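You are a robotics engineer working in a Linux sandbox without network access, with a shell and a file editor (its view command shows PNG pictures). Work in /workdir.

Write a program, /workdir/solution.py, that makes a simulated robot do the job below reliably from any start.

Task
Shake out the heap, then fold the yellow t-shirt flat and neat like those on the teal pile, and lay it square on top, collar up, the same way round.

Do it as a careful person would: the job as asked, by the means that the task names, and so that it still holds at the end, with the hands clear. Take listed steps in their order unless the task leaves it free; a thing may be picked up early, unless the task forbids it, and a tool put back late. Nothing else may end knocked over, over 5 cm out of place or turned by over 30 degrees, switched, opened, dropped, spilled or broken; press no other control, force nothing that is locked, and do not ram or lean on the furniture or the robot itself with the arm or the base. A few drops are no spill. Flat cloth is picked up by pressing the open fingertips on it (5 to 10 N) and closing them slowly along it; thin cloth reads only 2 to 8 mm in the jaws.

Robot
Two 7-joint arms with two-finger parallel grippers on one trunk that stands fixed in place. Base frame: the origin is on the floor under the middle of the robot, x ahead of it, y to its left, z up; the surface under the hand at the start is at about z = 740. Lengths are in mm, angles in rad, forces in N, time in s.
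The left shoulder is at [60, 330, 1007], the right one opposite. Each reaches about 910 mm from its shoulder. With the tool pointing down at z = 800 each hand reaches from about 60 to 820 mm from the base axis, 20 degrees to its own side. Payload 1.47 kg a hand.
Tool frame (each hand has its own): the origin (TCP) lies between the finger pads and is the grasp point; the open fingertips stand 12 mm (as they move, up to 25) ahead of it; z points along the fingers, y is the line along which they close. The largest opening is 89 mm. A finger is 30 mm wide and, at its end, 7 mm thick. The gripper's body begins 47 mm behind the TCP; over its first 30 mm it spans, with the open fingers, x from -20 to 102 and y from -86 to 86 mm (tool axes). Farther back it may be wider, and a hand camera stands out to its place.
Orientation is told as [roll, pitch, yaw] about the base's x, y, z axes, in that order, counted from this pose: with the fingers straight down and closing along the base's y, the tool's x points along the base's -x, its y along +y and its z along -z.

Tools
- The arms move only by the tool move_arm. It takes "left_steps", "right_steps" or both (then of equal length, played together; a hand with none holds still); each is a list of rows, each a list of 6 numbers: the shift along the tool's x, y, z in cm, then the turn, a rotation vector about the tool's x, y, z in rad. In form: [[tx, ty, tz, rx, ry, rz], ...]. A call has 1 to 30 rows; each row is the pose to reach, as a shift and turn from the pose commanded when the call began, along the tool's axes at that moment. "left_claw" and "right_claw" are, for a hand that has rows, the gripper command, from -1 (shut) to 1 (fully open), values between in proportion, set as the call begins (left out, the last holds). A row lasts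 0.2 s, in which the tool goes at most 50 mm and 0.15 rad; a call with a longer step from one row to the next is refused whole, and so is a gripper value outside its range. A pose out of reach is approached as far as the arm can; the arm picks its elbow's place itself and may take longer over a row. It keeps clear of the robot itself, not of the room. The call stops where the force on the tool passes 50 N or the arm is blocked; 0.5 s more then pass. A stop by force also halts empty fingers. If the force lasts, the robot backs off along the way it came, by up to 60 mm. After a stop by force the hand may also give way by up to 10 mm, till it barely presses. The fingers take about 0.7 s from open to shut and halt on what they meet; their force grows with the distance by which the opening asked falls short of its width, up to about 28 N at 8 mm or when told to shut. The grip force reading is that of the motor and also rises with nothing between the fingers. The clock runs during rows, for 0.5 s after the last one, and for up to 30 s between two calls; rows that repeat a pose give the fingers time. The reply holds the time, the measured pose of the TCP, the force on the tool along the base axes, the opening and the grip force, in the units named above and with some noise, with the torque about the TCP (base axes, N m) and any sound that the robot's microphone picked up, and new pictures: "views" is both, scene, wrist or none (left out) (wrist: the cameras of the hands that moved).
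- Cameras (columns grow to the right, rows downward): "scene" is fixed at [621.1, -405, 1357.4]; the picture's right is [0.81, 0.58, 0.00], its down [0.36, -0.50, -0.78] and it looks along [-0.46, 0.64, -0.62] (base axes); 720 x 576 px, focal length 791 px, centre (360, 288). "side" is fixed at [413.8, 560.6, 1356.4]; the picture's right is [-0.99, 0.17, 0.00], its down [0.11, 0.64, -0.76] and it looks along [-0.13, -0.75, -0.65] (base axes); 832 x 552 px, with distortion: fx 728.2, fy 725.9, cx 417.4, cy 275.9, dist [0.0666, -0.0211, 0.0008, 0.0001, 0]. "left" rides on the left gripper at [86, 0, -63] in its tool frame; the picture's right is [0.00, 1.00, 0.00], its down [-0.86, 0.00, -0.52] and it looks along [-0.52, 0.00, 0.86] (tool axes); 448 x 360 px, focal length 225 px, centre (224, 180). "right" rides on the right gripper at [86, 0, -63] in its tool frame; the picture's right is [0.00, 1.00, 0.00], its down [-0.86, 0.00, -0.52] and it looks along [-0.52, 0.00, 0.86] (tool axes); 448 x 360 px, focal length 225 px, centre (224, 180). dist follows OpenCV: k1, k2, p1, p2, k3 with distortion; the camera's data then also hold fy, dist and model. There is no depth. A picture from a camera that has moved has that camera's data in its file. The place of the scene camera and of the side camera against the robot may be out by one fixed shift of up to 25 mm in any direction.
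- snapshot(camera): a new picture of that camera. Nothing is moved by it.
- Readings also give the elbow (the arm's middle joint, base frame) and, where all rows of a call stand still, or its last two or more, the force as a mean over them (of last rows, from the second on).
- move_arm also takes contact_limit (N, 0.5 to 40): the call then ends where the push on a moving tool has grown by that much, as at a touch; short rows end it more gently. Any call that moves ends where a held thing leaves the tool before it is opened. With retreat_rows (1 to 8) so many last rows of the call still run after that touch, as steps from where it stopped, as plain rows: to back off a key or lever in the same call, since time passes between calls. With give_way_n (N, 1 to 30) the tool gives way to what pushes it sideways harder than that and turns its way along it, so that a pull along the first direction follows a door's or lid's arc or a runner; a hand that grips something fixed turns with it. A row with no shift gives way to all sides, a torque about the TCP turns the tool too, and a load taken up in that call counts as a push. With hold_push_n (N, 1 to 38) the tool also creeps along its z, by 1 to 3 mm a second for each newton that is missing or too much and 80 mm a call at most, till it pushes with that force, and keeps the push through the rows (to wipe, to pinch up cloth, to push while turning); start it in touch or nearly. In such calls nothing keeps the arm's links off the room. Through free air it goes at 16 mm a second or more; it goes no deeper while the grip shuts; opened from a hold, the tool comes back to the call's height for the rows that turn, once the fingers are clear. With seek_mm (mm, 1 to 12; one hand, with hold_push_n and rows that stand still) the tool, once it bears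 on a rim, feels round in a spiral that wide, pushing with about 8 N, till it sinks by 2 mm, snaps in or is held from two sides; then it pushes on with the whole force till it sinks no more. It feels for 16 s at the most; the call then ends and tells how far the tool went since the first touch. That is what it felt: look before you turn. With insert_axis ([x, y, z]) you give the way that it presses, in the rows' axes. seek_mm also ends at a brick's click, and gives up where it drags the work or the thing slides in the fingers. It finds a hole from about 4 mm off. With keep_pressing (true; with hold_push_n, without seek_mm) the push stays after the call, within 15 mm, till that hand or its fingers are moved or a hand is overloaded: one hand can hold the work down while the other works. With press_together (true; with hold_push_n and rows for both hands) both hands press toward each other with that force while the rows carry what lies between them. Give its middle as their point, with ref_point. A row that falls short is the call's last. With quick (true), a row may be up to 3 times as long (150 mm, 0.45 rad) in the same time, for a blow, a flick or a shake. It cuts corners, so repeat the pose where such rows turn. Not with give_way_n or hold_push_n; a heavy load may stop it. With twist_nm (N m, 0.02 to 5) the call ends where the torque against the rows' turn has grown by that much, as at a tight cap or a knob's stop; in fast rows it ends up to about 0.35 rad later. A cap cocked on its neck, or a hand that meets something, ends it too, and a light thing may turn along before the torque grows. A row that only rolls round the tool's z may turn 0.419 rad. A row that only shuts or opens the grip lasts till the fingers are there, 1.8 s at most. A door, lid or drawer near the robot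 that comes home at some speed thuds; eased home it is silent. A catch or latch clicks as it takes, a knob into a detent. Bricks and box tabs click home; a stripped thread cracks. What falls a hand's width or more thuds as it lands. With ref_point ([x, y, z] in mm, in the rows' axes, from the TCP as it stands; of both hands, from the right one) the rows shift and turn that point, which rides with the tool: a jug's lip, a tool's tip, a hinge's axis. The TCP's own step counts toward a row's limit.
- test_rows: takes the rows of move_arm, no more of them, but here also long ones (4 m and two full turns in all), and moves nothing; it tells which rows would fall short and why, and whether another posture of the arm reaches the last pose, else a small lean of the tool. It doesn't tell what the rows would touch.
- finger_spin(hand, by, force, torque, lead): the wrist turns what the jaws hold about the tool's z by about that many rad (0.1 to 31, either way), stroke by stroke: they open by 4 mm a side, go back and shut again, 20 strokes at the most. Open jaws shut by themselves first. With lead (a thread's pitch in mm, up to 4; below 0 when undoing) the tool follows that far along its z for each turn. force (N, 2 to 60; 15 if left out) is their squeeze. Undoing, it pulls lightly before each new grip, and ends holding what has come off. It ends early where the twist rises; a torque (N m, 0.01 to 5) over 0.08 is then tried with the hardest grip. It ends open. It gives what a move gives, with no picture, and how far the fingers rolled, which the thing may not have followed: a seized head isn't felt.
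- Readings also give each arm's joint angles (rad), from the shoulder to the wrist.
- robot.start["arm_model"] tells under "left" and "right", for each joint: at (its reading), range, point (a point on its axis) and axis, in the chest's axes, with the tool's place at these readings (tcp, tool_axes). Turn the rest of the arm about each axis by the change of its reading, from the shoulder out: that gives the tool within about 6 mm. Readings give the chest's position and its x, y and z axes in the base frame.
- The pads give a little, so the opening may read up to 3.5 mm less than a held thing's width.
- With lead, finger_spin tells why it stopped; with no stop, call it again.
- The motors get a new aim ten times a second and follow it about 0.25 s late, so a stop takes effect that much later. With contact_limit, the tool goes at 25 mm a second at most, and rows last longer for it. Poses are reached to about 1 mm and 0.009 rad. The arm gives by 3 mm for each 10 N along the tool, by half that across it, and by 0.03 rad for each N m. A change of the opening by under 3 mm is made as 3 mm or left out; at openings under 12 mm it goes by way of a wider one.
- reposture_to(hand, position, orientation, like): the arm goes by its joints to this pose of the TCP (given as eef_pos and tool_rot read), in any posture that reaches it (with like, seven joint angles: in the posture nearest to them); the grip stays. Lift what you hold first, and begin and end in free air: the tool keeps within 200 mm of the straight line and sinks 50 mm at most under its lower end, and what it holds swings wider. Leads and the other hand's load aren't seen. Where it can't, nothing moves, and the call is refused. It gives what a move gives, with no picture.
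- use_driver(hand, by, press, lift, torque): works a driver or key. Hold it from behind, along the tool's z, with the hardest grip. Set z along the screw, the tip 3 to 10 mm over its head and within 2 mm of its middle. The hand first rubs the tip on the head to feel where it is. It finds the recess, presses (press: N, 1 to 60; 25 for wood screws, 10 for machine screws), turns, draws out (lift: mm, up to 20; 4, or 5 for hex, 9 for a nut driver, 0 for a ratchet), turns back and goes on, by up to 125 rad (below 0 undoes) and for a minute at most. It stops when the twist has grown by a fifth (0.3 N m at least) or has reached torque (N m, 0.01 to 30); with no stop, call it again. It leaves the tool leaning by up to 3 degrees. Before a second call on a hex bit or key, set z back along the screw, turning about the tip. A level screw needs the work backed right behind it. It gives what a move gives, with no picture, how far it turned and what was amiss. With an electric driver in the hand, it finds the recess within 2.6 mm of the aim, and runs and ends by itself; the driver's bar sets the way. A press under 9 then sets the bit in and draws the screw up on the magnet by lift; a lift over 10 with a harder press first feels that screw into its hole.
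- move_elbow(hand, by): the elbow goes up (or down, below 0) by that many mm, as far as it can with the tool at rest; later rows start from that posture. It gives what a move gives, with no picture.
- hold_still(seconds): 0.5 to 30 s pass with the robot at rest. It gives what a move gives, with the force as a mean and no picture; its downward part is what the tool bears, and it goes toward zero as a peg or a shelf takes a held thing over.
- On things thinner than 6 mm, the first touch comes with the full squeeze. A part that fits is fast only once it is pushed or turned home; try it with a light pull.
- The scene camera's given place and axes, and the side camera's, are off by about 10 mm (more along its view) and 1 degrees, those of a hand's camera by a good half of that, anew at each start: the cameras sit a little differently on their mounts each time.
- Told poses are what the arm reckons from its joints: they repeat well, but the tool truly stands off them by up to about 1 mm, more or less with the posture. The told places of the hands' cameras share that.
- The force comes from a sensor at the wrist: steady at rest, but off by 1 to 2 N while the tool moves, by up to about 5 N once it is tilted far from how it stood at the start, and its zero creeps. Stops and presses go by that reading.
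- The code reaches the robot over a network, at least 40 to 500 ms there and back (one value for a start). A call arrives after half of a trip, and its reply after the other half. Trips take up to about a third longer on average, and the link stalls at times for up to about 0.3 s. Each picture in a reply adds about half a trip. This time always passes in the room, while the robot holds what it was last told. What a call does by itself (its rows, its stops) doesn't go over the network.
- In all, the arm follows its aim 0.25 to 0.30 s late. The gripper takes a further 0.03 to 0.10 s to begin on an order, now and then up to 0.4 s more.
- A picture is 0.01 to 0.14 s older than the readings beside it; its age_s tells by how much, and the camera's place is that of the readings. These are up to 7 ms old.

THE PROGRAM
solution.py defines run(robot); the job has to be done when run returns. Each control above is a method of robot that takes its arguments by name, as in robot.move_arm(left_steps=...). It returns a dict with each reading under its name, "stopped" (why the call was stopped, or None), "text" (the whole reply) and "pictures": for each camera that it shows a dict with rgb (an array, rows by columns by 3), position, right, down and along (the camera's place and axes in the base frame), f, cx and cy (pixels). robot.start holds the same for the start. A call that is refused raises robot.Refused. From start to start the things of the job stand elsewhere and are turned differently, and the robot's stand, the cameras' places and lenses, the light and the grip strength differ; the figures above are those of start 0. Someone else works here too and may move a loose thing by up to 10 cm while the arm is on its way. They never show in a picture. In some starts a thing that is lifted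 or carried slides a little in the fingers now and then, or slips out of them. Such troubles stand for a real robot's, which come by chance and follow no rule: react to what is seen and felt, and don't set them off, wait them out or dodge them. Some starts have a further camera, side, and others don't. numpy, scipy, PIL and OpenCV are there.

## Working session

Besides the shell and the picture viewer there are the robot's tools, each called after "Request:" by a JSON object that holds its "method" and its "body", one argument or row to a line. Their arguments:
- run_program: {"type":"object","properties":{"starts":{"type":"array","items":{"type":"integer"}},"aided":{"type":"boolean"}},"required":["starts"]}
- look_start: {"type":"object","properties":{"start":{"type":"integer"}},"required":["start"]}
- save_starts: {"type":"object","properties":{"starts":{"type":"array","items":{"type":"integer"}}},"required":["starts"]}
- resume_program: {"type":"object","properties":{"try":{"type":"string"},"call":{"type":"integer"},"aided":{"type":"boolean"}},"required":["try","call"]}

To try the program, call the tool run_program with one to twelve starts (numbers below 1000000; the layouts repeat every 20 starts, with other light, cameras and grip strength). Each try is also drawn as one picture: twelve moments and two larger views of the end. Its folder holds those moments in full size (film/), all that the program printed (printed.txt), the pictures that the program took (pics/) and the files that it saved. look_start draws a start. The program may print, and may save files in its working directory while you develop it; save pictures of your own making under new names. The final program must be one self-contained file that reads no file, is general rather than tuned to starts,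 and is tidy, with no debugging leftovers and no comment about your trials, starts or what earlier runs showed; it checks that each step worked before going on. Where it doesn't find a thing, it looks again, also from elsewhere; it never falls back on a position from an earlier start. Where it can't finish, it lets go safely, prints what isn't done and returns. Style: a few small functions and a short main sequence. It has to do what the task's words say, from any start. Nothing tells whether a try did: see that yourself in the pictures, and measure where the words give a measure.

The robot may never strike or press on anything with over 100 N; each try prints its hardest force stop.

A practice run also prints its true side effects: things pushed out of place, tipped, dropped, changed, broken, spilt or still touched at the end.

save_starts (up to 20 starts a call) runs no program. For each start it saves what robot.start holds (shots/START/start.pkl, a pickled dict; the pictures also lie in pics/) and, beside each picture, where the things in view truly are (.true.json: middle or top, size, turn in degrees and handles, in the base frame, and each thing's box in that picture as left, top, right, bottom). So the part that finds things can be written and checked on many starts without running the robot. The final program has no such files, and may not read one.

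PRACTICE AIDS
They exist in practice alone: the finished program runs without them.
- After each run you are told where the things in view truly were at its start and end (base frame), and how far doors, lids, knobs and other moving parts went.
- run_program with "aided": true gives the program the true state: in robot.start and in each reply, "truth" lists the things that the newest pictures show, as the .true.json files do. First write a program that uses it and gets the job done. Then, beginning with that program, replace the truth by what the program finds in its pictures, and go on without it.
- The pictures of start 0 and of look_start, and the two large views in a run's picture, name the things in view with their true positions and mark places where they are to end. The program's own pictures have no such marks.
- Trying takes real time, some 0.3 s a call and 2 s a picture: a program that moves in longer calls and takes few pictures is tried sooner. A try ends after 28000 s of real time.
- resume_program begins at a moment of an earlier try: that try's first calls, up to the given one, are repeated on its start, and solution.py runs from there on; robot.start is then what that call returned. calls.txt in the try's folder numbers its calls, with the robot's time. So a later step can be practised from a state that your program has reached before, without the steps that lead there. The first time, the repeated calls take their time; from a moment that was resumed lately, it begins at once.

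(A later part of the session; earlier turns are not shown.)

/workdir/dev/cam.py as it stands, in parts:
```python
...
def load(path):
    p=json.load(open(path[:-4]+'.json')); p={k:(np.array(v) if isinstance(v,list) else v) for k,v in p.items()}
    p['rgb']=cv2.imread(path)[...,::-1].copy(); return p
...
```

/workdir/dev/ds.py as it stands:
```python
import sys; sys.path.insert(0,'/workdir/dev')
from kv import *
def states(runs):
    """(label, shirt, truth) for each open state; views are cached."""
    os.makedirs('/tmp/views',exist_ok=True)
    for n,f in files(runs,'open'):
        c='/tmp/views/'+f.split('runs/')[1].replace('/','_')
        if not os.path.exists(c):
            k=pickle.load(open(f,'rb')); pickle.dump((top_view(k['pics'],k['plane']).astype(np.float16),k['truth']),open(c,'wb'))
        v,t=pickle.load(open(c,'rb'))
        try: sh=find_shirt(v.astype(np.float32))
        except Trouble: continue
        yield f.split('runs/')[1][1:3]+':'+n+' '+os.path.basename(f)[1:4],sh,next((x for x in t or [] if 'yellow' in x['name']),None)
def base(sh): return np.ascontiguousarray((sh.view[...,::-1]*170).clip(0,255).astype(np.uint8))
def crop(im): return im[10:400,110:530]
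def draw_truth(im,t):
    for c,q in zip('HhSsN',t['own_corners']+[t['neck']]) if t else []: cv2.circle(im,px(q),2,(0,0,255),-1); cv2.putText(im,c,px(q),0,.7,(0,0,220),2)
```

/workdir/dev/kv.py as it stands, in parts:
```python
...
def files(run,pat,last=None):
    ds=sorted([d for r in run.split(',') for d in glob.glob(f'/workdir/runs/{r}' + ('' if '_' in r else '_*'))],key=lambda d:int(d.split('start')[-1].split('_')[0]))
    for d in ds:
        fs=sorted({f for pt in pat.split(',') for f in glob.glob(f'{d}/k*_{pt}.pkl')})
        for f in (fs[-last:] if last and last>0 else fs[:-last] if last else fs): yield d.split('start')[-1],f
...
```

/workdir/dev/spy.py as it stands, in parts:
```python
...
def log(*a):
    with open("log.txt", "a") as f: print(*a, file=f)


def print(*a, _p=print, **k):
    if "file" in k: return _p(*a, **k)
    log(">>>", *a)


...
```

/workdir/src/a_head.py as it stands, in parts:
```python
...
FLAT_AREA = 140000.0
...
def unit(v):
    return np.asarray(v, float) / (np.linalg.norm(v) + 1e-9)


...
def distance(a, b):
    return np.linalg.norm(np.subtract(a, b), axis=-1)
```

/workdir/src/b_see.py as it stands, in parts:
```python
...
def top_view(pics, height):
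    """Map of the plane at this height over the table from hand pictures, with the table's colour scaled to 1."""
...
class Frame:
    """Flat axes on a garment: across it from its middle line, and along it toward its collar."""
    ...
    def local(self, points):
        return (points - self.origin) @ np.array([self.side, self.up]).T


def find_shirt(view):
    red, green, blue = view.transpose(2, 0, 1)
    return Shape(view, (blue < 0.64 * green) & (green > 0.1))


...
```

View /workdir/view/a.jpg

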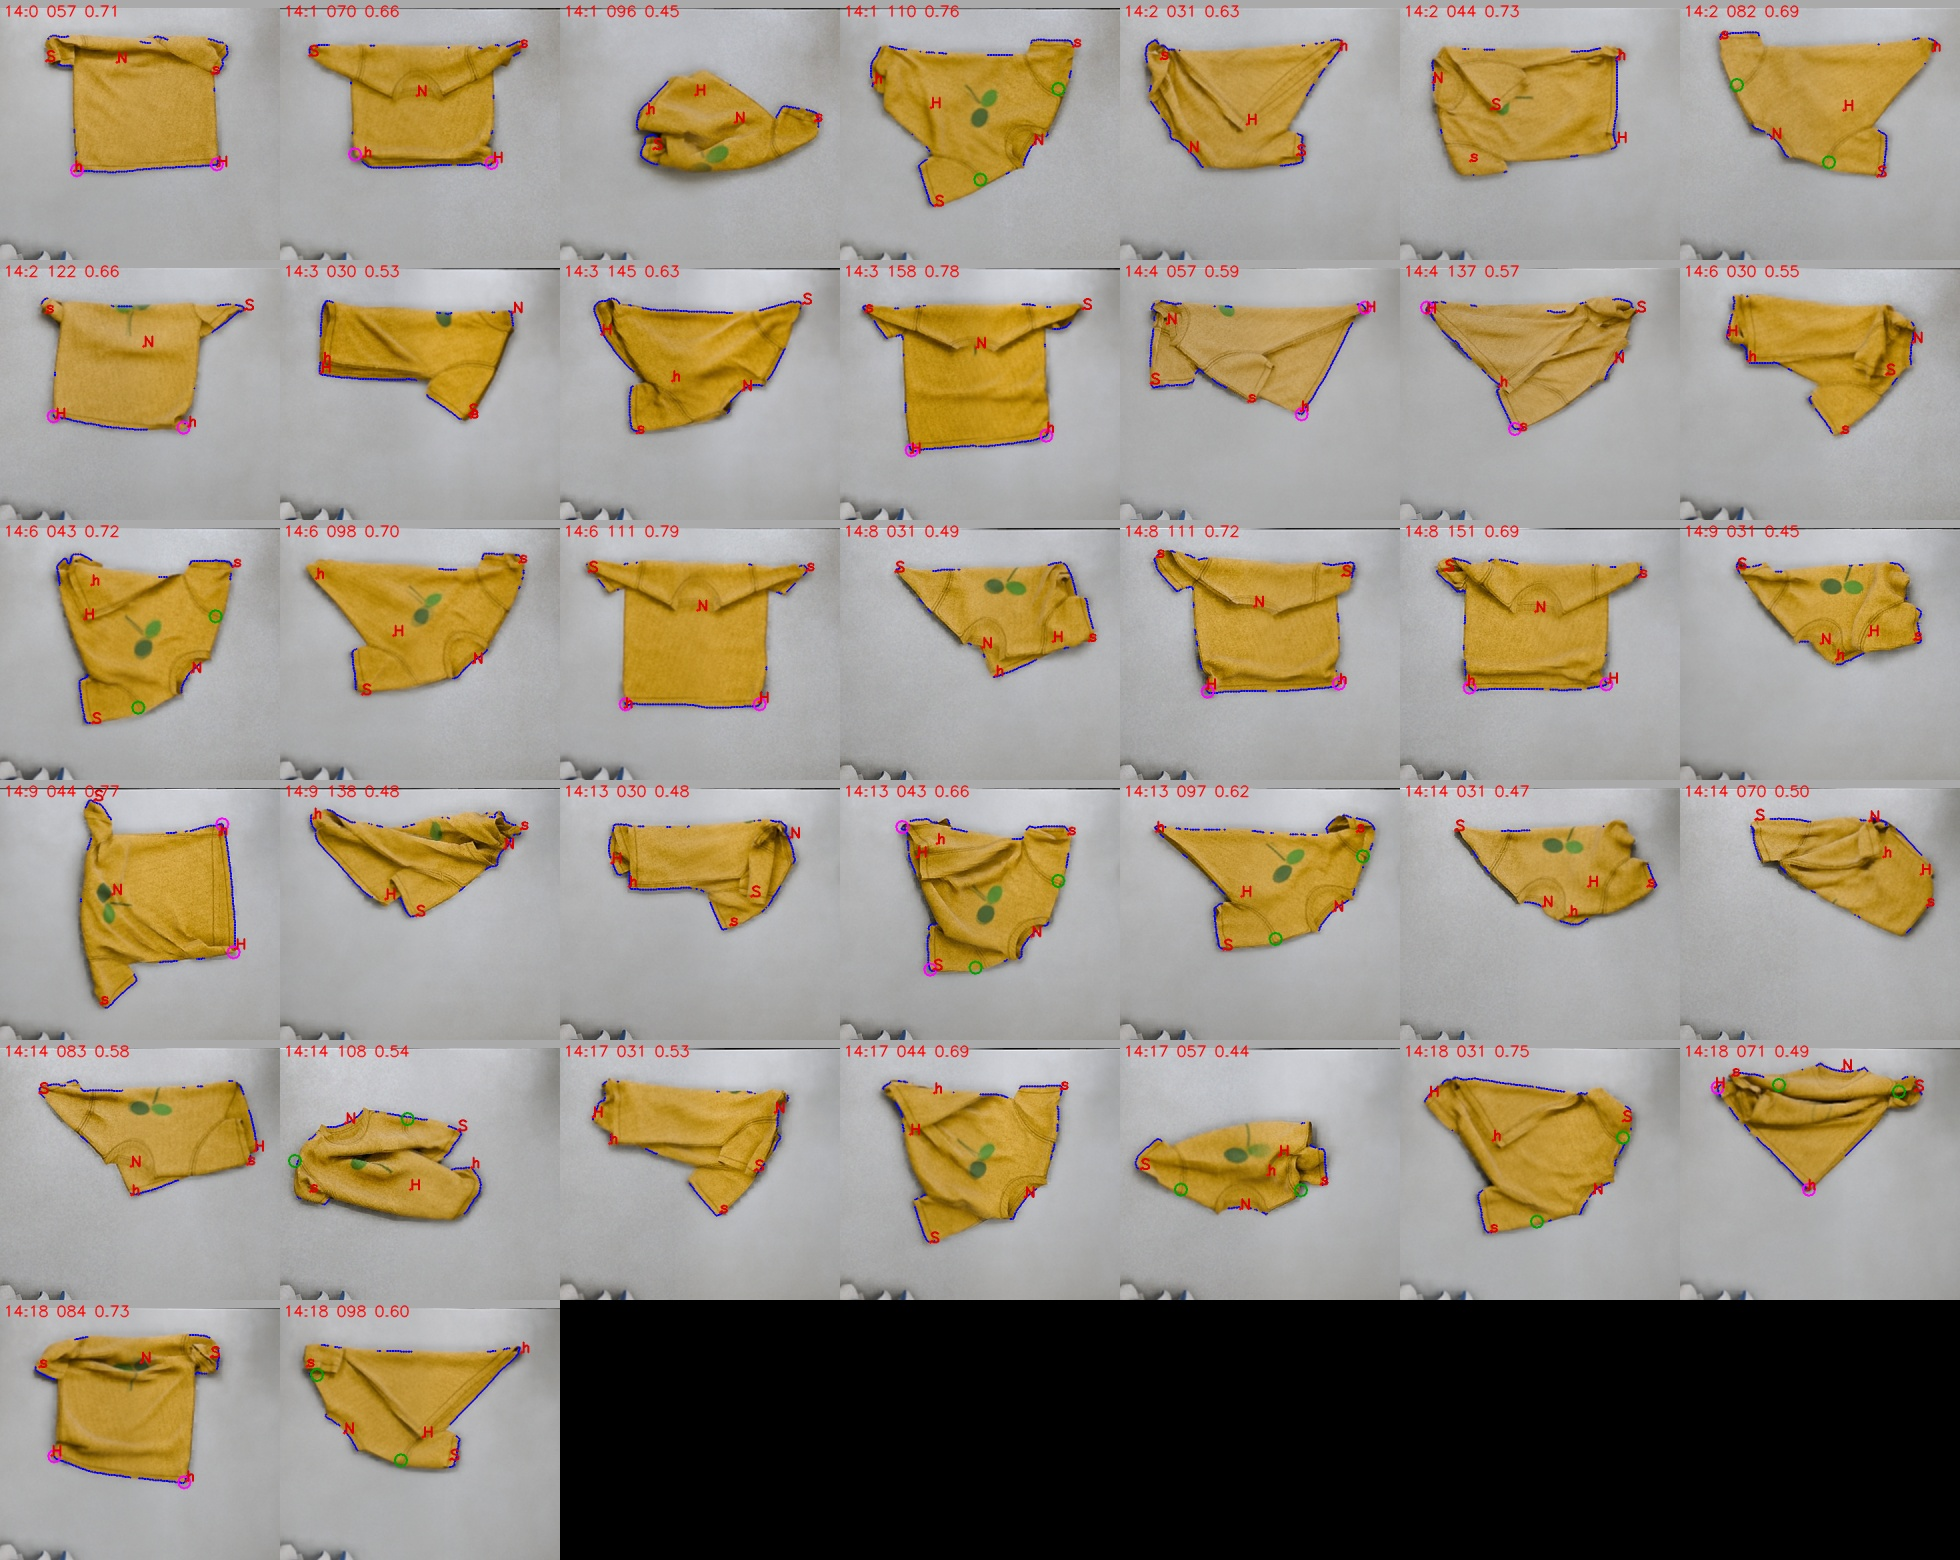

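```bash
cd /workdir/dev; cat > t_col2.py <<'EOF'
from ds import *
S=[(lab,sh.area/FLAT_AREA,sh.outline,t) for lab,sh,t in states('014')]
pickle.dump(S,open('/tmp/outl.pkl','wb'))
EOF
python3 t_col2.py; cat > t_col3.py <<'EOF'
from ds import *
S=pickle.load(open('/tmp/outl.pkl','rb'))
NECK=np.array([[0,414],[14,415.5],[28,420],[44,430],[62,419],[130,391]])
def run(NECK,half,sm,quiet=False):
    line=np.vstack([NECK[:0:-1]*[-1,1],NECK]); 
    s=np.r_[0,np.cumsum(distance(line[1:],line[:-1]))]; s-=s[-1]/2
    k=np.arange(-half,half+1)
    model=np.interp(k*2,s,line[:,0])-1j*np.interp(k*2,s,line[:,1])
    dm=gaussian_filter1d(np.diff(model),sm); 
    rows=[]
    for lab,a,o,t in S:
        z=o@[1,1j]; n=len(z)
        d=gaussian_filter1d(np.roll(z,-1)-z,sm,mode='wrap'); 
        q=d[(np.arange(n)[:,None]+k[:-1])%n]/dm; q/=abs(q)
        ang=np.angle(q/q.mean(1)[:,None],deg=True)
        e=ang.std(1); b=np.argmin(e)
        rows.append((e[b],lab,round(a,2),round(distance(o[b],t['neck'][:2])),round(distance(o,t['neck'][:2]).min())))
    rows.sort()
    bad=[r for r in rows if r[3]>20]
    print(half,sm,'first false',['%.1f'%b[0] for b in bad[:3]],'true before',sum(r[0]<bad[0][0] for r in rows))
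    if not quiet:
        for r in rows[:50]: print('%.1f'%r[0],*r[1:])
for half in (34,40,50,66):
    for sm in (0.7,2,3): run(NECK,half,sm,True)
run(NECK,38,2)
EOF
python3 t_col3.py
```

```text
34 0.7 first false ['11.1', '12.0', '12.2'] true before 3
34 2 first false ['8.6', '8.7', '9.3'] true before 3
34 3 first false ['7.2', '7.3', '7.9'] true before 3
40 0.7 first false ['12.3', '13.2', '13.4'] true before 7
40 2 first false ['9.6', '10.9', '11.1'] true before 6
40 3 first false ['8.4', '9.2', '9.4'] true before 7
50 0.7 first false ['14.5', '15.3', '15.3'] true before 17
50 2 first false ['13.6', '13.9', '14.4'] true before 24
50 3 first false ['11.2', '13.0', '13.1'] true before 22
66 0.7 first false ['14.2', '15.4', '15.7'] true before 20
66 2 first false ['14.1', '14.5', '14.6'] true before 26
66 3 first false ['13.1', '13.6', '13.7'] true before 27
38 2 first false ['9.3', '9.7', '10.4'] true before 4
3.7 14:1 124 0.98 4 4
5.2 14:13 111 0.97 2 2
7.3 14:17 071 0.96 8 3
9.1 14:8 058 0.98 5 5
9.3 14:1 005 0.2 55 12
9.6 14:2 082 0.69 2 2
9.7 14:4 071 0.29 34 32
9.7 14:1 110 0.76 8 1
10.0 14:14 134 0.41 4 3
10.0 14:18 071 0.49 4 4
10.0 14:0 158 0.4 13 6
10.4 14:13 057 0.98 5 2
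10.4 14:18 005 0.19 55 13
10.5 14:13 004 0.2 54 13
10.6 14:4 005 0.2 58 12
10.7 14:8 005 0.2 55 10
10.7 14:18 098 0.6 6 4
11.1 14:17 005 0.2 58 14
11.1 14:6 057 0.98 4 0
11.3 14:13 043 0.66 5 2
11.3 14:14 147 1.03 4 3
11.4 14:3 004 0.2 52 13
11.6 14:2 031 0.63 2 1
11.7 14:6 043 0.72 3 2
11.7 14:6 004 0.2 54 12
12.0 14:2 005 0.2 55 14
12.0 14:9 031 0.45 218 18
12.4 14:9 151 0.9 4 1
12.5 14:9 005 0.2 58 12
12.8 14:13 097 0.62 5 1
13.3 14:14 031 0.47 10 2
13.4 14:18 031 0.75 3 2
13.7 14:14 044 0.19 103 24
13.7 14:3 067 0.4 51 1
13.9 14:4 137 0.57 2 0
13.9 14:3 092 0.36 5 1
13.9 14:4 085 0.24 28 27
14.0 14:8 151 0.69 173 103
14.3 14:2 108 0.41 98 2
14.3 14:3 016 0.35 127 0
14.3 14:14 108 0.54 2 2
14.4 14:9 058 0.26 118 42
14.4 14:8 125 0.33 124 65
14.7 14:9 165 1.04 6 4
15.0 14:4 097 0.33 6 2
15.3 14:0 017 0.3 30 27
15.4 14:9 138 0.48 357 2
15.4 14:1 162 0.34 188 7
15.7 14:14 005 0.2 59 13
15.8 14:3 055 0.31 157 2
```

```bash
cd /workdir/dev; cat > t_col4.py <<'EOF'
from ds import *
S=pickle.load(open('/tmp/outl.pkl','rb'))
def run(half,sm,widths,quiet=False):
    rows=[]; k=np.arange(-half,half+1)
    dms=[]
    for w in widths:
        NECK=np.array([[0,414],[.33*w,415.5],[.66*w,420],[w,429],[w+18,419],[w+100,386]])
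        line=np.vstack([NECK[:0:-1]*[-1,1],NECK]); 
        s=np.r_[0,np.cumsum(distance(line[1:],line[:-1]))]; s-=s[-1]/2
        model=np.interp(k*2,s,line[:,0])-1j*np.interp(k*2,s,line[:,1])
        dms.append(gaussian_filter1d(np.diff(model),sm))
    for lab,a,o,t in S:
        if a<.35: continue
        z=o@[1,1j]; n=len(z)
        d=gaussian_filter1d(np.roll(z,-1)-z,sm,mode='wrap'); 
        E=[]
        for dm in dms:
            q=d[(np.arange(n)[:,None]+k[:-1])%n]/dm; q/=abs(q)
            E.append(np.angle(q/q.mean(1)[:,None],deg=True).std(1))
        e=np.min(E,0); b=np.argmin(e)
        rows.append((e[b],lab,round(a,2),round(distance(o[b],t['neck'][:2])),round(distance(o,t['neck'][:2]).min()),widths[np.argmin(np.array(E)[:,b])]))
    rows.sort()
    bad=[r for r in rows if r[3]>20]
    print(half,sm,widths,'first false',['%.1f'%b[0] for b in bad[:3]],'true before',sum(r[0]<bad[0][0] for r in rows))
    if not quiet:
        for r in rows[:42]: print('%.1f'%r[0],*r[1:])
for half in (50,58,66):
  for sm in (2,3):
    for w in ([44],[47],[42,50],[40,46,52]): run(half,sm,w,True)
run(62,2.5,[46])
EOF
python3 t_col4.py
```

```text
50 2 [44] first false ['12.8', '12.9', '14.4'] true before 22
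50 2 [47] first false ['12.2', '14.0', '14.6'] true before 24
50 2 [42, 50] first false ['12.4', '14.0', '14.1'] true before 29
50 2 [40, 46, 52] first false ['12.2', '13.3', '13.6'] true before 30
50 3 [44] first false ['10.4', '13.9', '14.1'] true before 20
50 3 [47] first false ['11.2', '11.4', '13.5'] true before 25
50 3 [42, 50] first false ['10.0', '13.0', '13.0'] true before 22
50 3 [40, 46, 52] first false ['10.0', '10.3', '12.7'] true before 23
58 2 [44] first false ['12.0', '12.2', '13.9'] true before 19
58 2 [47] first false ['11.5', '12.4', '13.8'] true before 22
58 2 [42, 50] first false ['12.3', '13.2', '13.5'] true before 28
58 2 [40, 46, 52] first false ['11.5', '12.9', '13.2'] true before 25
58 3 [44] first false ['11.3', '11.9', '13.1'] true before 24
58 3 [47] first false ['10.8', '11.3', '12.6'] true before 23
58 3 [42, 50] first false ['11.7', '12.5', '12.5'] true before 29
58 3 [40, 46, 52] first false ['10.1', '10.6', '11.7'] true before 23
66 2 [44] first false ['13.4', '13.4', '13.8'] true before 25
66 2 [47] first false ['12.6', '13.0', '13.1'] true before 24
66 2 [42, 50] first false ['12.5', '13.1', '13.7'] true before 29
66 2 [40, 46, 52] first false ['11.9', '12.1', '12.8'] true before 27
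66 3 [44] first false ['12.5', '12.8', '13.2'] true before 26
66 3 [47] first false ['11.1', '11.9', '12.2'] true before 23
66 3 [42, 50] first false ['11.8', '12.1', '12.2'] true before 29
66 3 [40, 46, 52] first false ['10.6', '11.5', '11.9'] true before 24
62 2.5 [46] first false ['12.3', '13.0', '13.1'] true before 24
4.6 14:13 111 0.97 2 2 46
4.9 14:1 124 0.98 4 4 46
5.5 14:2 082 0.69 2 2 46
5.5 14:14 134 0.41 4 3 46
5.7 14:6 043 0.72 3 2 46
7.0 14:18 098 0.6 6 4 46
7.0 14:1 110 0.76 8 1 46
7.0 14:17 071 0.96 8 3 46
7.1 14:9 151 0.9 4 1 46
7.3 14:14 147 1.03 3 3 46
7.5 14:13 097 0.62 3 1 46
7.8 14:13 043 0.66 5 2 46
8.0 14:8 058 0.98 5 5 46
8.5 14:13 057 0.98 5 2 46
8.7 14:9 165 1.04 6 4 46
8.7 14:18 071 0.49 4 4 46
9.1 14:14 108 0.54 2 2 46
9.1 14:6 057 0.98 4 0 46
9.3 14:0 158 0.4 13 6 46
9.6 14:18 031 0.75 3 2 46
10.0 14:8 044 1.0 3 2 46
10.0 14:17 057 0.44 5 5 46
11.1 14:2 031 0.63 2 1 46
11.6 14:1 136 1.0 5 5 46
12.3 14:14 031 0.47 123 2 46
12.3 14:4 137 0.57 0 0 46
12.5 14:6 098 0.7 4 2 46
12.7 14:2 108 0.41 2 2 46
13.0 14:17 044 0.69 99 3 46
13.1 14:9 138 0.48 87 2 46
13.3 14:6 030 0.55 98 3 46
13.6 14:13 083 0.38 82 29 46
13.9 14:3 092 0.36 6 1 46
14.3 14:3 145 0.63 5 2 46
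14.3 14:1 057 0.37 109 46 46
14.6 14:9 124 0.35 196 6 46
15.0 14:4 160 0.38 280 38 46
15.3 14:3 016 0.35 177 0 46
15.4 14:17 031 0.53 107 8 46
15.4 14:1 096 0.45 112 64 46
15.4 14:9 044 0.77 67 67 46
15.4 14:3 067 0.4 55 1 46
```

```bash
cd /workdir/dev; cat > t_dist.py <<'EOF'
from ds import *
last=None
for n,f in files(sys.argv[1],'*'):
    k=pickle.load(open(f,'rb'))
    teal=[(t['centre'][:2],t['yaw']) for t in k['truth'] or [] if 'teal' in t['name'] and t['centre'][2]>760]
    y=[t for t in k['truth'] or [] if 'yellow' in t['name']]
    if (n,teal)!=last and teal: print(n,os.path.basename(f),teal,y and y[0]['centre']); last=(n,teal)
EOF
python3 t_dist.py 014; cd ..; grep -h '!' runs/014_*/log.txt | sed 's/[0-9.]\+/N/g' | sort | uniq -c | sort -rn | head; grep -B4 -A3 "not in the fingers" runs/014_*/log.txt | cut -c1-220
```

```text
0 k005_open.pkl [([425.0, 508.0], -100.0)] [417.0, 41.0, 772.0]
1 k005_open.pkl [([416.0, 542.0], -96.0)] [417.0, 41.0, 772.0]
2 k005_open.pkl [([380.0, 544.0], -105.0)] [417.0, 41.0, 772.0]
3 k004_open.pkl [([396.0, 549.0], -89.0)] [423.0, 59.0, 772.0]
4 k005_open.pkl [([376.0, 540.0], -75.0)] [423.0, 59.0, 772.0]
6 k004_open.pkl [([432.0, 484.0], -72.0)] [423.0, 59.0, 772.0]
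8 k005_open.pkl [([437.0, 517.0], -70.0)] [417.0, 41.0, 772.0]
9 k005_open.pkl [([430.0, 517.0], -65.0)] [417.0, 41.0, 772.0]
13 k004_open.pkl [([430.0, 481.0], -70.0)] [423.0, 59.0, 772.0]
14 k005_open.pkl [([407.0, 542.0], -100.0)] [417.0, 41.0, 772.0]
17 k005_open.pkl [([422.0, 544.0], -105.0)] [423.0, 59.0, 772.0]
17 k118_end.pkl [([417.0, 544.0], -107.0)] [403.0, 552.0, 794.0]
18 k005_open.pkl [([431.0, 557.0], -97.0)] [423.0, 59.0, 772.0]
     23       !left hand out of reach, approached as far as the arm can: row N (row N: the arm is stretched; short by N mm and N rad)
      8       !right hand out of reach, approached as far as the arm can: row N (row N: the arm is stretched; short by N mm and N rad)
      1       !left hand out of reach, approached as far as the arm can: row N (row N: the arm would meet the other arm; short by N mm and N rad)
runs/014_start0/log.txt-    find_hem [[300.0, -202.0], [492.0, -3.0]]
runs/014_start0/log.txt-#124 spread_by_hem/spread/pinch t=300.8 wall=3573 l:[473 -10 774] w29.6 F[0 0 0] r:[ 306 -184  775] w29.6 F[-1 -2  5]
runs/014_start0/log.txt-#125 spread_by_hem/spread/pinch t=302.2 wall=3591 l:[474 -11 767] w30.0 F[-1  2  8] r:[ 306 -183  774] w30.0 F[-1 -1  7]
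runs/014_start0/log.txt-#126 spread_by_hem/spread/pinch t=308.3 wall=3689 l:[474 -12 767] w4.0 F[-1  2  7] r:[ 307 -183  772] w0.8 F[-2  0  7]
runs/014_start0/log.txt:>>> Starting over: the cloth is not in the fingers
runs/014_start0/log.txt-#127 let_go t=311.0 wall=3721 l:[473 -12 767] w4.0 F[0 0 6] r:[ 361 -431 1044] w59.6 F[0 0 0]
runs/014_start0/log.txt-#128 let_go t=313.0 wall=3737 l:[473 -12 767] w59.6 F[0 1 0] r:[ 361 -432 1043] w59.6 F[0 0 0]
runs/014_start0/log.txt-#129 let_go t=314.2 wall=3743 l:[473 -10 883] w59.6 F[0 1 0] r:[ 361 -431 1043] w59.6 F[0 0 0]
--
runs/014_start14/log.txt-#34 loosen/spread/pinch t=78.3 wall=801 l:[473 106 770] w1.3 F[-1  0  6] r:[ 284 -140  767] w3.6 F[0 1 6]
runs/014_start14/log.txt-#35 shake_out/loosen/spread t=81.4 wall=844 l:[ 451  167 1197] w0.8 F[0 0 0] r:[ 451 -118 1197] w3.6 F[0 0 0]
runs/014_start14/log.txt-#36 shake_out/loosen/spread t=88.0 wall=905 l:[ 450  314 1199] w0.8 F[0 0 0] r:[ 450 -265 1200] w3.6 F[0 1 0]
runs/014_start14/log.txt-#37 shake_out/loosen/spread t=89.9 wall=928 l:[ 450  311 1200] w0.8 F[ 0  0 -1] r:[ 450 -263 1198] w3.6 F[ 0  0 -1]
runs/014_start14/log.txt:>>> Starting over: the cloth is not in the fingers
runs/014_start14/log.txt-#38 let_go t=92.4 wall=951 l:[ 360  431 1046] w60.1 F[-1  0  0] r:[ 450 -262 1200] w3.6 F[ 0  1 -1]
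runs/014_start14/log.txt-#39 let_go t=97.3 wall=1006 l:[ 360  430 1046] w60.1 F[0 0 0] r:[302  26 805] w3.6 F[0 0 0]
runs/014_start14/log.txt-#40 let_go t=99.2 wall=1026 l:[ 360  430 1046] w60.1 F[0 0 0] r:[302  26 805] w60.1 F[0 0 0]
```

```bash
cd /workdir; sed -n '/#71 /,$p' runs/014_start17/log.txt | cut -c1-230; cat runs/014_start17/printed.txt
```

```text
#71 keep open own [[662, 151, 742], [660, -138, 742], [336, -155, 745], [376, 206, 743]] neck [251.0, 9.0, 742.0] open 0.9 top 766.0
    find_shirt (0.96, [455.0, 14.0])
    find_collar ([667.0, 14.0], np.float64(-180.3))
    find_hem [[659.0, -132.0], [663.0, 164.0]]
    fit_body (([666.0, 14.0], np.float64(-180.7)), 12.9)
#72 fold_side/fold_over/pinch t=181.1 wall=1531 l:[ 309 -166  774] w30.0 F[0 0 0] r:[ 642 -124  774] w30.4 F[0 0 0]
#73 fold_side/fold_over/pinch t=182.6 wall=1546 l:[ 310 -167  767] w30.4 F[0 0 7] r:[ 643 -123  766] w30.8 F[-1  0  7]
#74 fold_side/fold_over/pinch t=184.3 wall=1563 l:[ 311 -167  767] w3.5 F[0 1 7] r:[ 644 -122  766] w3.1 F[-1  1  7]
#75 fold/fold_side/fold_over t=187.1 wall=1595 l:[302  -3 780] w3.5 F[ 0 -1  0] r:[641 -55 774] w3.1 F[0 0 2]
#76 fold_side/fold_over/release t=188.6 wall=1613 l:[302  -2 781] w33.5 F[0 0 0] r:[640 -56 774] w33.9 F[0 0 0]
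#77 fold_side/fold_over/release t=190.5 wall=1629 l:[300  37 851] w33.5 F[0 0 0] r:[640 -16 844] w34.3 F[0 0 0]
#78 fold/fold_side/look t=194.4 wall=1637 l:[ 468  258 1042] w88.5 F[-1  0  0] r:[ 466 -224 1042] w88.5 F[0 0 0]
#80 keep side own [[661, 150, 742], [659, -43, 759], [340, 0, 763], [375, 204, 746]] neck [249.0, 4.0, 742.0] open 0.69 top 770.0
    find_shirt (0.73, [458.0, 47.0])
    fit_body (([665.0, 5.0], np.float64(-181.2)), 6.4)
#81 fold_side/fold_over/pinch t=199.8 wall=1649 l:[644 150 774] w30.4 F[0 0 0] r:[371 192 774] w30.4 F[0 0 0]
#82 fold_side/fold_over/pinch t=201.3 wall=1665 l:[646 148 766] w30.8 F[-2  0  8] r:[372 193 767] w30.8 F[-1 -1  8]
#83 fold_side/fold_over/pinch t=207.4 wall=1737 l:[647 147 767] w2.3 F[-1 -2  7] r:[372 193 767] w4.3 F[ 0 -1  6]
#84 fold/fold_side/fold_over t=210.0 wall=1765 l:[643  69 773] w2.3 F[0 1 0] r:[358  34 791] w4.3 F[0 0 0]
#85 fold_side/fold_over/release t=211.5 wall=1779 l:[643  69 773] w33.5 F[0 0 0] r:[358  34 791] w34.3 F[0 0 0]
#86 fold_side/fold_over/release t=213.4 wall=1795 l:[640  29 842] w33.5 F[ 0  0 -1] r:[357  -6 860] w34.3 F[0 0 0]
#87 fold/fold_side/look t=217.3 wall=1800 l:[ 465  250 1042] w88.9 F[-1  0 -1] r:[ 465 -232 1042] w88.9 F[ 0  0 -1]
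#89 keep side own [[650, 59, 749], [661, -37, 759], [340, -8, 760], [341, 14, 773]] neck [249.0, 5.0, 742.0] open 0.54 top 777.0
    find_shirt (0.58, [457.0, 23.0])
    fit_box (([456.0, 24.0], np.float64(-181.5)), [194.0, 418.0], 4.3)
#90 fold_hem_up/fold_over/pinch t=224.7 wall=1812 l:[658  94 779] w30.0 F[0 0 0] r:[656 -61 781] w29.6 F[0 0 0]
#91 fold_hem_up/fold_over/pinch t=226.2 wall=1829 l:[658  94 768] w30.0 F[-2  1  7] r:[656 -60 768] w30.0 F[-2 -1  7]
#92 fold_hem_up/fold_over/pinch t=228.0 wall=1852 l:[658  93 769] w3.1 F[-2  0  7] r:[656 -60 768] w2.7 F[-1  0  6]
#93 fold/fold_hem_up/fold_over t=232.4 wall=1905 l:[299 107 788] w3.1 F[ 0 -1  0] r:[295 -52 789] w2.7 F[0 0 0]
#94 fold_hem_up/fold_over/release t=234.0 wall=1936 l:[299 107 789] w34.3 F[0 0 0] r:[295 -53 789] w33.5 F[0 0 0]
#95 fold_hem_up/fold_over/release t=235.9 wall=1960 l:[259 107 859] w34.3 F[0 0 0] r:[256 -51 860] w33.5 F[0 0 0]
#96 fold/fold_hem_up/look t=242.2 wall=1968 l:[ 357  217 1042] w88.9 F[-2  1 -1] r:[ 357 -164 1042] w88.5 F[0 0 0]
#97 fold_hem_up/look/elbow_up t=244.7 wall=1973 l:[ 357  218 1042] w88.9 F[-2  1  0] r:[ 357 -164 1042] w88.5 F[0 0 0]
#98 fold_hem_up/look/elbow_up t=247.1 wall=1976 l:[ 357  218 1042] w88.9 F[-2  1  0] r:[ 357 -164 1042] w88.5 F[0 0 0]
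#100 keep half own [[277, 72, 747], [273, -27, 764], [344, -9, 759], [343, 14, 765]] neck [258.0, 3.0, 742.0] open 0.29 top 780.0
    find_shirt (0.3, [363.0, 27.0])
    fit_box (([363.0, 28.0], np.float64(-178.3)), [197.0, 210.0], 2.9)
#101 locate_pile/look_at_pile/look t=250.5 wall=1982 l:[ 420  616 1042] w88.9 F[-2  1  0] r:[ 360 -430 1045] w88.5 F[ 0 -1  0]
#102 look_at_pile/look/elbow_up t=251.8 wall=1984 l:[ 420  616 1041] w88.9 F[-2  1 -1] r:[ 360 -430 1045] w88.5 F[0 0 0]
#103 keep pile own [[277, 72, 747], [273, -27, 764], [344, -9, 759], [343, 14, 765]] neck [258.0, 3.0, 742.0] open 0.29 top 780.0
#104 locate_pile/look_at_pile/look t=253.2 wall=1988 l:[ 422  650 1042] w88.9 F[-2  0  0] r:[ 360 -430 1045] w88.5 F[0 0 0]
#105 keep pile own [[277, 72, 747], [273, -27, 764], [344, -9, 759], [343, 14, 765]] neck [258.0, 3.0, 742.0] open 0.29 top 780.0
    fit_box (([421.0, 550.0], np.float64(-15.3)), [175.0, 203.0], 1.6)
#106 stack/pinch t=260.4 wall=2008 l:[452 111 786] w44.5 F[0 0 0] r:[458 -67 780] w43.7 F[0 0 0]
#107 stack/pinch t=261.9 wall=2044 l:[452 111 771] w44.5 F[0 1 5] r:[460 -63 773] w44.1 F[ 0 -2  8]
#108 stack/pinch t=264.0 wall=2101 l:[453 111 773] w7.0 F[0 1 7] r:[460 -61 773] w5.1 F[-1  0 10]
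#109 stack t=267.3 wall=2181 l:[ 343  108 1038] w6.2 F[0 0 0] r:[ 347  -70 1029] w4.7 F[0 0 0]
#110 stack t=272.1 wall=2259 l:[ 498  612 1037] w6.2 F[-1  0  0] r:[ 448  437 1027] w4.7 F[1 0 0]
#111 stack t=274.4 wall=2307 l:[441 628 913] w6.2 F[0 0 0] r:[394 454 905] w4.3 F[1 0 0]
#112 stack t=276.7 wall=2368 l:[353 653 821] w6.6 F[ 2 -1  3] r:[306 479 816] w4.7 F[ 4 -1  8]
#113 stack/release t=279.2 wall=2454 l:[354 653 822] w43.7 F[0 0 0] r:[307 479 817] w43.7 F[0 0 0]
#114 stack/release t=281.6 wall=2502 l:[314 663 889] w43.7 F[0 0 0] r:[266 489 877] w43.7 F[0 0 0]
#115 check_stack/look_at_pile/look t=287.3 wall=2510 l:[ 421  651 1043] w88.9 F[-2  0 -1] r:[ 358 -430 1046] w88.9 F[0 0 0]
#116 look_at_pile/look/elbow_up t=288.6 wall=2511 l:[ 421  652 1043] w88.9 F[-1  0 -1] r:[ 358 -430 1046] w88.9 F[0 0 0]
#117 look_at_pile/look/elbow_up t=290.7 wall=2515 l:[ 421  651 1043] w88.9 F[-2  0 -1] r:[ 358 -430 1046] w88.9 F[0 0 0]
#118 keep end own [[488, 606, 790], [458, 463, 791], [429, 527, 786], [484, 554, 788]] neck [506.0, 493.0, 783.0] open 0.32 top 813.0
    find_shirt (0.33, [411.0, 552.0])
    fit_box (([409.0, 552.0], np.float64(-14.3)), [204.0, 218.0], 13.5)
>>> The shirt lies folded on the pile.
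```

```bash
cd /workdir/dev; ls ../runs/011_start7 | grep pkl; cat > t_fold.py <<'EOF'
from ds import *
import re
def load(f):
    k=pickle.load(open(f,'rb')); t=next((x for x in k['truth'] or [] if 'yellow' in x['name']),None)
    return find_shirt(top_view(k['pics'],k['plane'])),t
for d in sorted(glob.glob(f'/workdir/runs/{sys.argv[1]}_*')):
    fs=sorted(glob.glob(d+'/k*.pkl')); log=open(d+'/log.txt').read()
    for i,f in enumerate(fs):
        if 'side' not in f: continue
        n=int(os.path.basename(f)[1:4]); m=int(os.path.basename(fs[i-1])[1:4])
        a,ta=load(fs[i-1]); b,tb=load(f)
        if 'open' in fs[i-1]:
            side=1; hm=np.mean(ta['own_corners'][:2],0)[:2]; up=unit(np.array(ta['neck'][:2])-hm); F=Frame(*hm,np.arctan2(up[1],up[0]))
        else: side=-1
        rows=[(int(r[0]),r[1],np.array(r[2].split(),float),np.array(r[3].split(),float)) for r in re.findall(r'#(\d+) (\S+) t=.*? l:\[(.*?)\].*? r:\[(.*?)\]',log) if m<int(r[0])<n]
        g=[r for r in rows if r[1].endswith('pinch')][-1]; e=[r for r in rows if r[1].endswith('fold_over')][-1]
        L=lambda p:F.local(np.array(p)[...,:2])*[side,1]
        h=2 if L(g[2])[1]>L(g[3])[1] else 3
        P=L(b.outline); edge=lambda u0,u1:P[(P[:,1]>u0)&(P[:,1]<u1),0].max()
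        G,E=L(g[h]),L(e[h]); G2,E2=L(g[5-h]),L(e[5-h])
        dd=distance(G,(150,383))
        print(d.split('start')[-1],n,'grip',G.round(),'end',E.round(),'d %.0f'%dd,'edge sh %.0f %.0f mid %.0f'%(edge(355,375),edge(300,340),edge(150,250)),'mirror %.0f geo %.0f'%((G[0]+E[0])/2,(150+dd*.89+E[0])/2),'| hem mirror %.0f edge %.0f'%((G2[0]+E2[0])/2,edge(10,50)),'neck',L(tb['neck']).round())
EOF
python3 t_fold.py 014
```

```text
k005_start.pkl
k019_hem.pkl
k038_flat.pkl
k048_side1.pkl
k057_side2.pkl
k068_half.pkl
k094_end.pkl
k107_end2.pkl
13 120 grip [188. 280.] end [ 15. 298.] d 110 edge sh 101 102 mid 103 mirror 101 geo 131 | hem mirror 95 edge 95 neck [  3. 414.]
13 129 grip [202. 301.] end [ -4. 318.] d 97 edge sh 87 87 mid 87 mirror 99 geo 116 | hem mirror 91 edge 94 neck [ -2. 412.]
14 156 grip [228. 310.] end [-22. 317.] d 106 edge sh 95 96 mid 102 mirror 103 geo 111 | hem mirror 106 edge 103 neck [  2. 407.]
17 80 grip [176. 349.] end [ 12. 359.] d 43 edge sh 80 80 mid 85 mirror 94 geo 100 | hem mirror 95 edge 92 neck [  5. 412.]
17 89 grip [185. 290.] end [ 26. 303.] d 99 edge sh 114 115 mid 117 mirror 105 geo 132 | hem mirror 101 edge 109 neck [ -4. 412.]
```

```bash
cd /workdir; python3 - <<'EOF'
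import glob,re,collections
c=collections.Counter()
for f in glob.glob('runs/014_*/log.txt'):
    L=[l for l in open(f) if re.match(r'#\d+ \S+ t=',l)]
    prev=[99,99]
    for i,l in enumerate(L):
        w=[float(x) for x in re.findall(r' w([\d.]+) F',l)]
        for h in (0,1):
            if w[h]<25 and prev[h]>25:
                seq=[]
                for m in L[i:i+7]:
                    x=float(re.findall(r' w([\d.]+) F',m)[h])
                    if x>25: break
                    seq.append(x)
                c[round(w[h])]+=1
                if min(seq)<2.1: print(f.split('/')[1],l.split()[0],l.split()[1],h,seq)
        prev=w
print(sorted(c.items()))
EOF
grep -h -A3 "other arm" runs/014_*/log.txt | cut -c1-200;  grep -B4 "other arm" runs/014_*/log.txt | cut -c1-200; grep -h "stretched" -B1 runs/014_*/log.txt | cut -c1-200 | head -30
```

```text
014_start3 #19 loosen/spread/pinch 0 [2.4, 1.5, 1.5, 1.5, 1.2]
014_start18 #20 loosen/spread/pinch 0 [1.9, 1.9, 1.9, 1.9, 1.9]
014_start18 #87 loosen/spread/pinch 0 [3.1, 1.9, 1.9, 1.9, 1.9]
014_start14 #34 loosen/spread/pinch 0 [1.3, 0.8, 0.8, 0.8]
014_start9 #47 spread_by_hem/spread/pinch 1 [1.6, 1.6, 1.6, 1.6, 1.6]
014_start9 #75 spread_by_hem/spread/pinch 0 [1.6, 1.6, 1.6, 1.6, 1.6]
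014_start0 #126 spread_by_hem/spread/pinch 1 [0.8]
[(1, 2), (2, 16), (3, 56), (4, 99), (5, 25), (6, 17), (7, 9), (8, 2), (9, 1)]
      !left hand out of reach, approached as far as the arm can: row 5 (row 5: the arm would meet the other arm; short by 23.0 mm and 0.035 rad)
>>> Starting over: a move ended early: out of reach
#142 let_go t=368.1 wall=3884 l:[176 -52 797] w4.4 F[0 0 0] r:[424 102 813] w2.3 F[0 0 0]
#143 let_go t=369.9 wall=3896 l:[176 -52 797] w59.5 F[0 0 0] r:[424 102 813] w59.1 F[0 0 0]
runs/014_start4/log.txt-#138 spread_by_hem/spread/pinch t=359.2 wall=3796 l:[ 283 -209  774] w29.6 F[0 0 0] r:[525 -31 775] w29.6 F[ 0 -1  0]
runs/014_start4/log.txt-#139 spread_by_hem/spread/pinch t=360.8 wall=3809 l:[ 283 -210  768] w30.0 F[0 2 9] r:[526 -30 766] w30.0 F[-1 -1  7]
runs/014_start4/log.txt-#140 spread_by_hem/spread/pinch t=363.4 wall=3835 l:[ 283 -210  768] w4.4 F[-1  1  7] r:[526 -28 766] w2.3 F[0 1 7]
runs/014_start4/log.txt-#141 shake_out/spread_by_hem/spread t=365.3 wall=3857 l:[ 288 -175  933] w4.4 F[ 0 -1  0] r:[536 -20 948] w2.3 F[ 0  0 -1] 
runs/014_start4/log.txt:      !left hand out of reach, approached as far as the arm can: row 5 (row 5: the arm would meet the other arm; short by 23.0 mm and 0.035 rad)
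#23 shake_out/spread_by_hem/spread t=56.1 wall=551 l:[ 596  -32 1239] w6.0 F[-2  0  0] r:[ 294  -65 1250] w3.2 F[2 0 0] 
      !left hand out of reach, approached as far as the arm can: row 2 (row 2: the arm is stretched; short by 30.0 mm and 0.0 rad)
--
#63 shake_out/spread_by_hem/spread t=155.5 wall=1678 l:[ 301  114 1250] w3.6 F[1 0 0] r:[ 590   71 1236] w2.4 F[-2  0 -1] 
      !right hand out of reach, approached as far as the arm can: row 2 (row 2: the arm is stretched; short by 39.0 mm and 0.0 rad)
--
#89 shake_out/spread_by_hem/spread t=223.4 wall=2614 l:[ 618  -29 1238] w4.0 F[-2  1 -1] r:[ 271  -65 1250] w4.0 F[2 0 0] 
      !left hand out of reach, approached as far as the arm can: row 2 (row 2: the arm is stretched; short by 33.0 mm and 0.0 rad)
--
#138 shake_out/spread_by_hem/spread t=341.6 wall=3926 l:[ 608  -36 1238] w3.6 F[-2  0  0] r:[ 282  -64 1250] w3.2 F[1 0 0] 
      !left hand out of reach, approached as far as the arm can: row 2 (row 2: the arm is stretched; short by 26.0 mm and 0.0 rad)
--
#23 shake_out/spread_by_hem/spread t=53.8 wall=489 l:[ 592  -24 1237] w3.9 F[-1 -1 -1] r:[ 299  -65 1249] w2.8 F[2 0 0] 
      !left hand out of reach, approached as far as the arm can: row 2 (row 2: the arm is stretched; short by 39.0 mm and 0.0 rad)
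--
#37 shake_out/spread_by_hem/spread t=91.4 wall=979 l:[ 623  -37 1240] w3.7 F[-1 -1 -1] r:[ 266  -64 1250] w3.7 F[ 1  0 -1] 
      !left hand out of reach, approached as far as the arm can: row 2 (row 2: the arm is stretched; short by 25.0 mm and 0.0 rad)
--
#76 shake_out/spread_by_hem/spread t=186.8 wall=1811 l:[ 585  -31 1238] w3.9 F[-1 -1 -1] r:[ 307  -65 1249] w4.4 F[ 2  0 -1] 
      !left hand out of reach, approached as far as the arm can: row 2 (row 2: the arm is stretched; short by 31.0 mm and 0.0 rad)
--
#142 shake_out/spread_by_hem/spread t=354.9 wall=3618 l:[ 309  115 1250] w2.3 F[ 1  0 -1] r:[ 581   77 1236] w2.8 F[-2 -1 -2] 
      !right hand out of reach, approached as far as the arm can: row 2 (row 2: the arm is stretched; short by 35.0 mm and 0.0 rad)
--
#63 shake_out/spread_by_hem/spread t=183.4 wall=1504 l:[ 585  -30 1237] w2.4 F[-3 -1 -1] r:[ 308  -66 1250] w3.1 F[ 2  1 -1] 
      !left hand out of reach, approached as far as the arm can: row 2 (row 2: the arm is stretched; short by 33.0 mm and 0.0 rad)
--
#114 shake_out/spread_by_shoulders/spread t=293.4 wall=2776 l:[ 302  115 1215] w2.7 F[2 0 0] r:[ 589   77 1201] w2.7 F[-2  1  0] 
      !right hand out of reach, approached as far as the arm can: row 2 (row 2: the arm is stretched; short by 36.0 mm and 0.0 rad)
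--
```

```bash
cd /workdir/dev; cat > t_end.py <<'EOF'
from ds import *
for n,f in files(sys.argv[1],'end*'):
    k=pickle.load(open(f,'rb'))
    if not k.get('truth') or 'plane' not in k: continue
    y=[t for t in k['truth'] if 'yellow' in t['name']][0]
    p=max([t for t in k['truth'] if 'teal' in t['name']],key=lambda t:t['centre'][2])
    F=Frame(*p['centre'][:2],np.radians(p['yaw']+90))
    sh=find_shirt(top_view(k['pics'],k['plane'])); P=F.local(sh.outline)
    print(n,os.path.basename(f),'corners',F.local(np.array(y['corners'])[:,:2]).round().astype(int).tolist(),'neck',F.local(np.array(y['neck'][:2])).round(),'top',y['top_z']-782,'open',y['lies_open'],'seen',P.min(0).round(),P.max(0).round())
EOF
python3 t_end.py 014; python3 t_end.py 013;  python3 t_end.py 012
```

```text
17 k118_end.pkl corners [[-96, -109], [-101, 94], [123, 71], [87, -124]] neck [-23. 100.] top 31.0 open 0.32 seen [ -99. -125.] [124. 112.]
```

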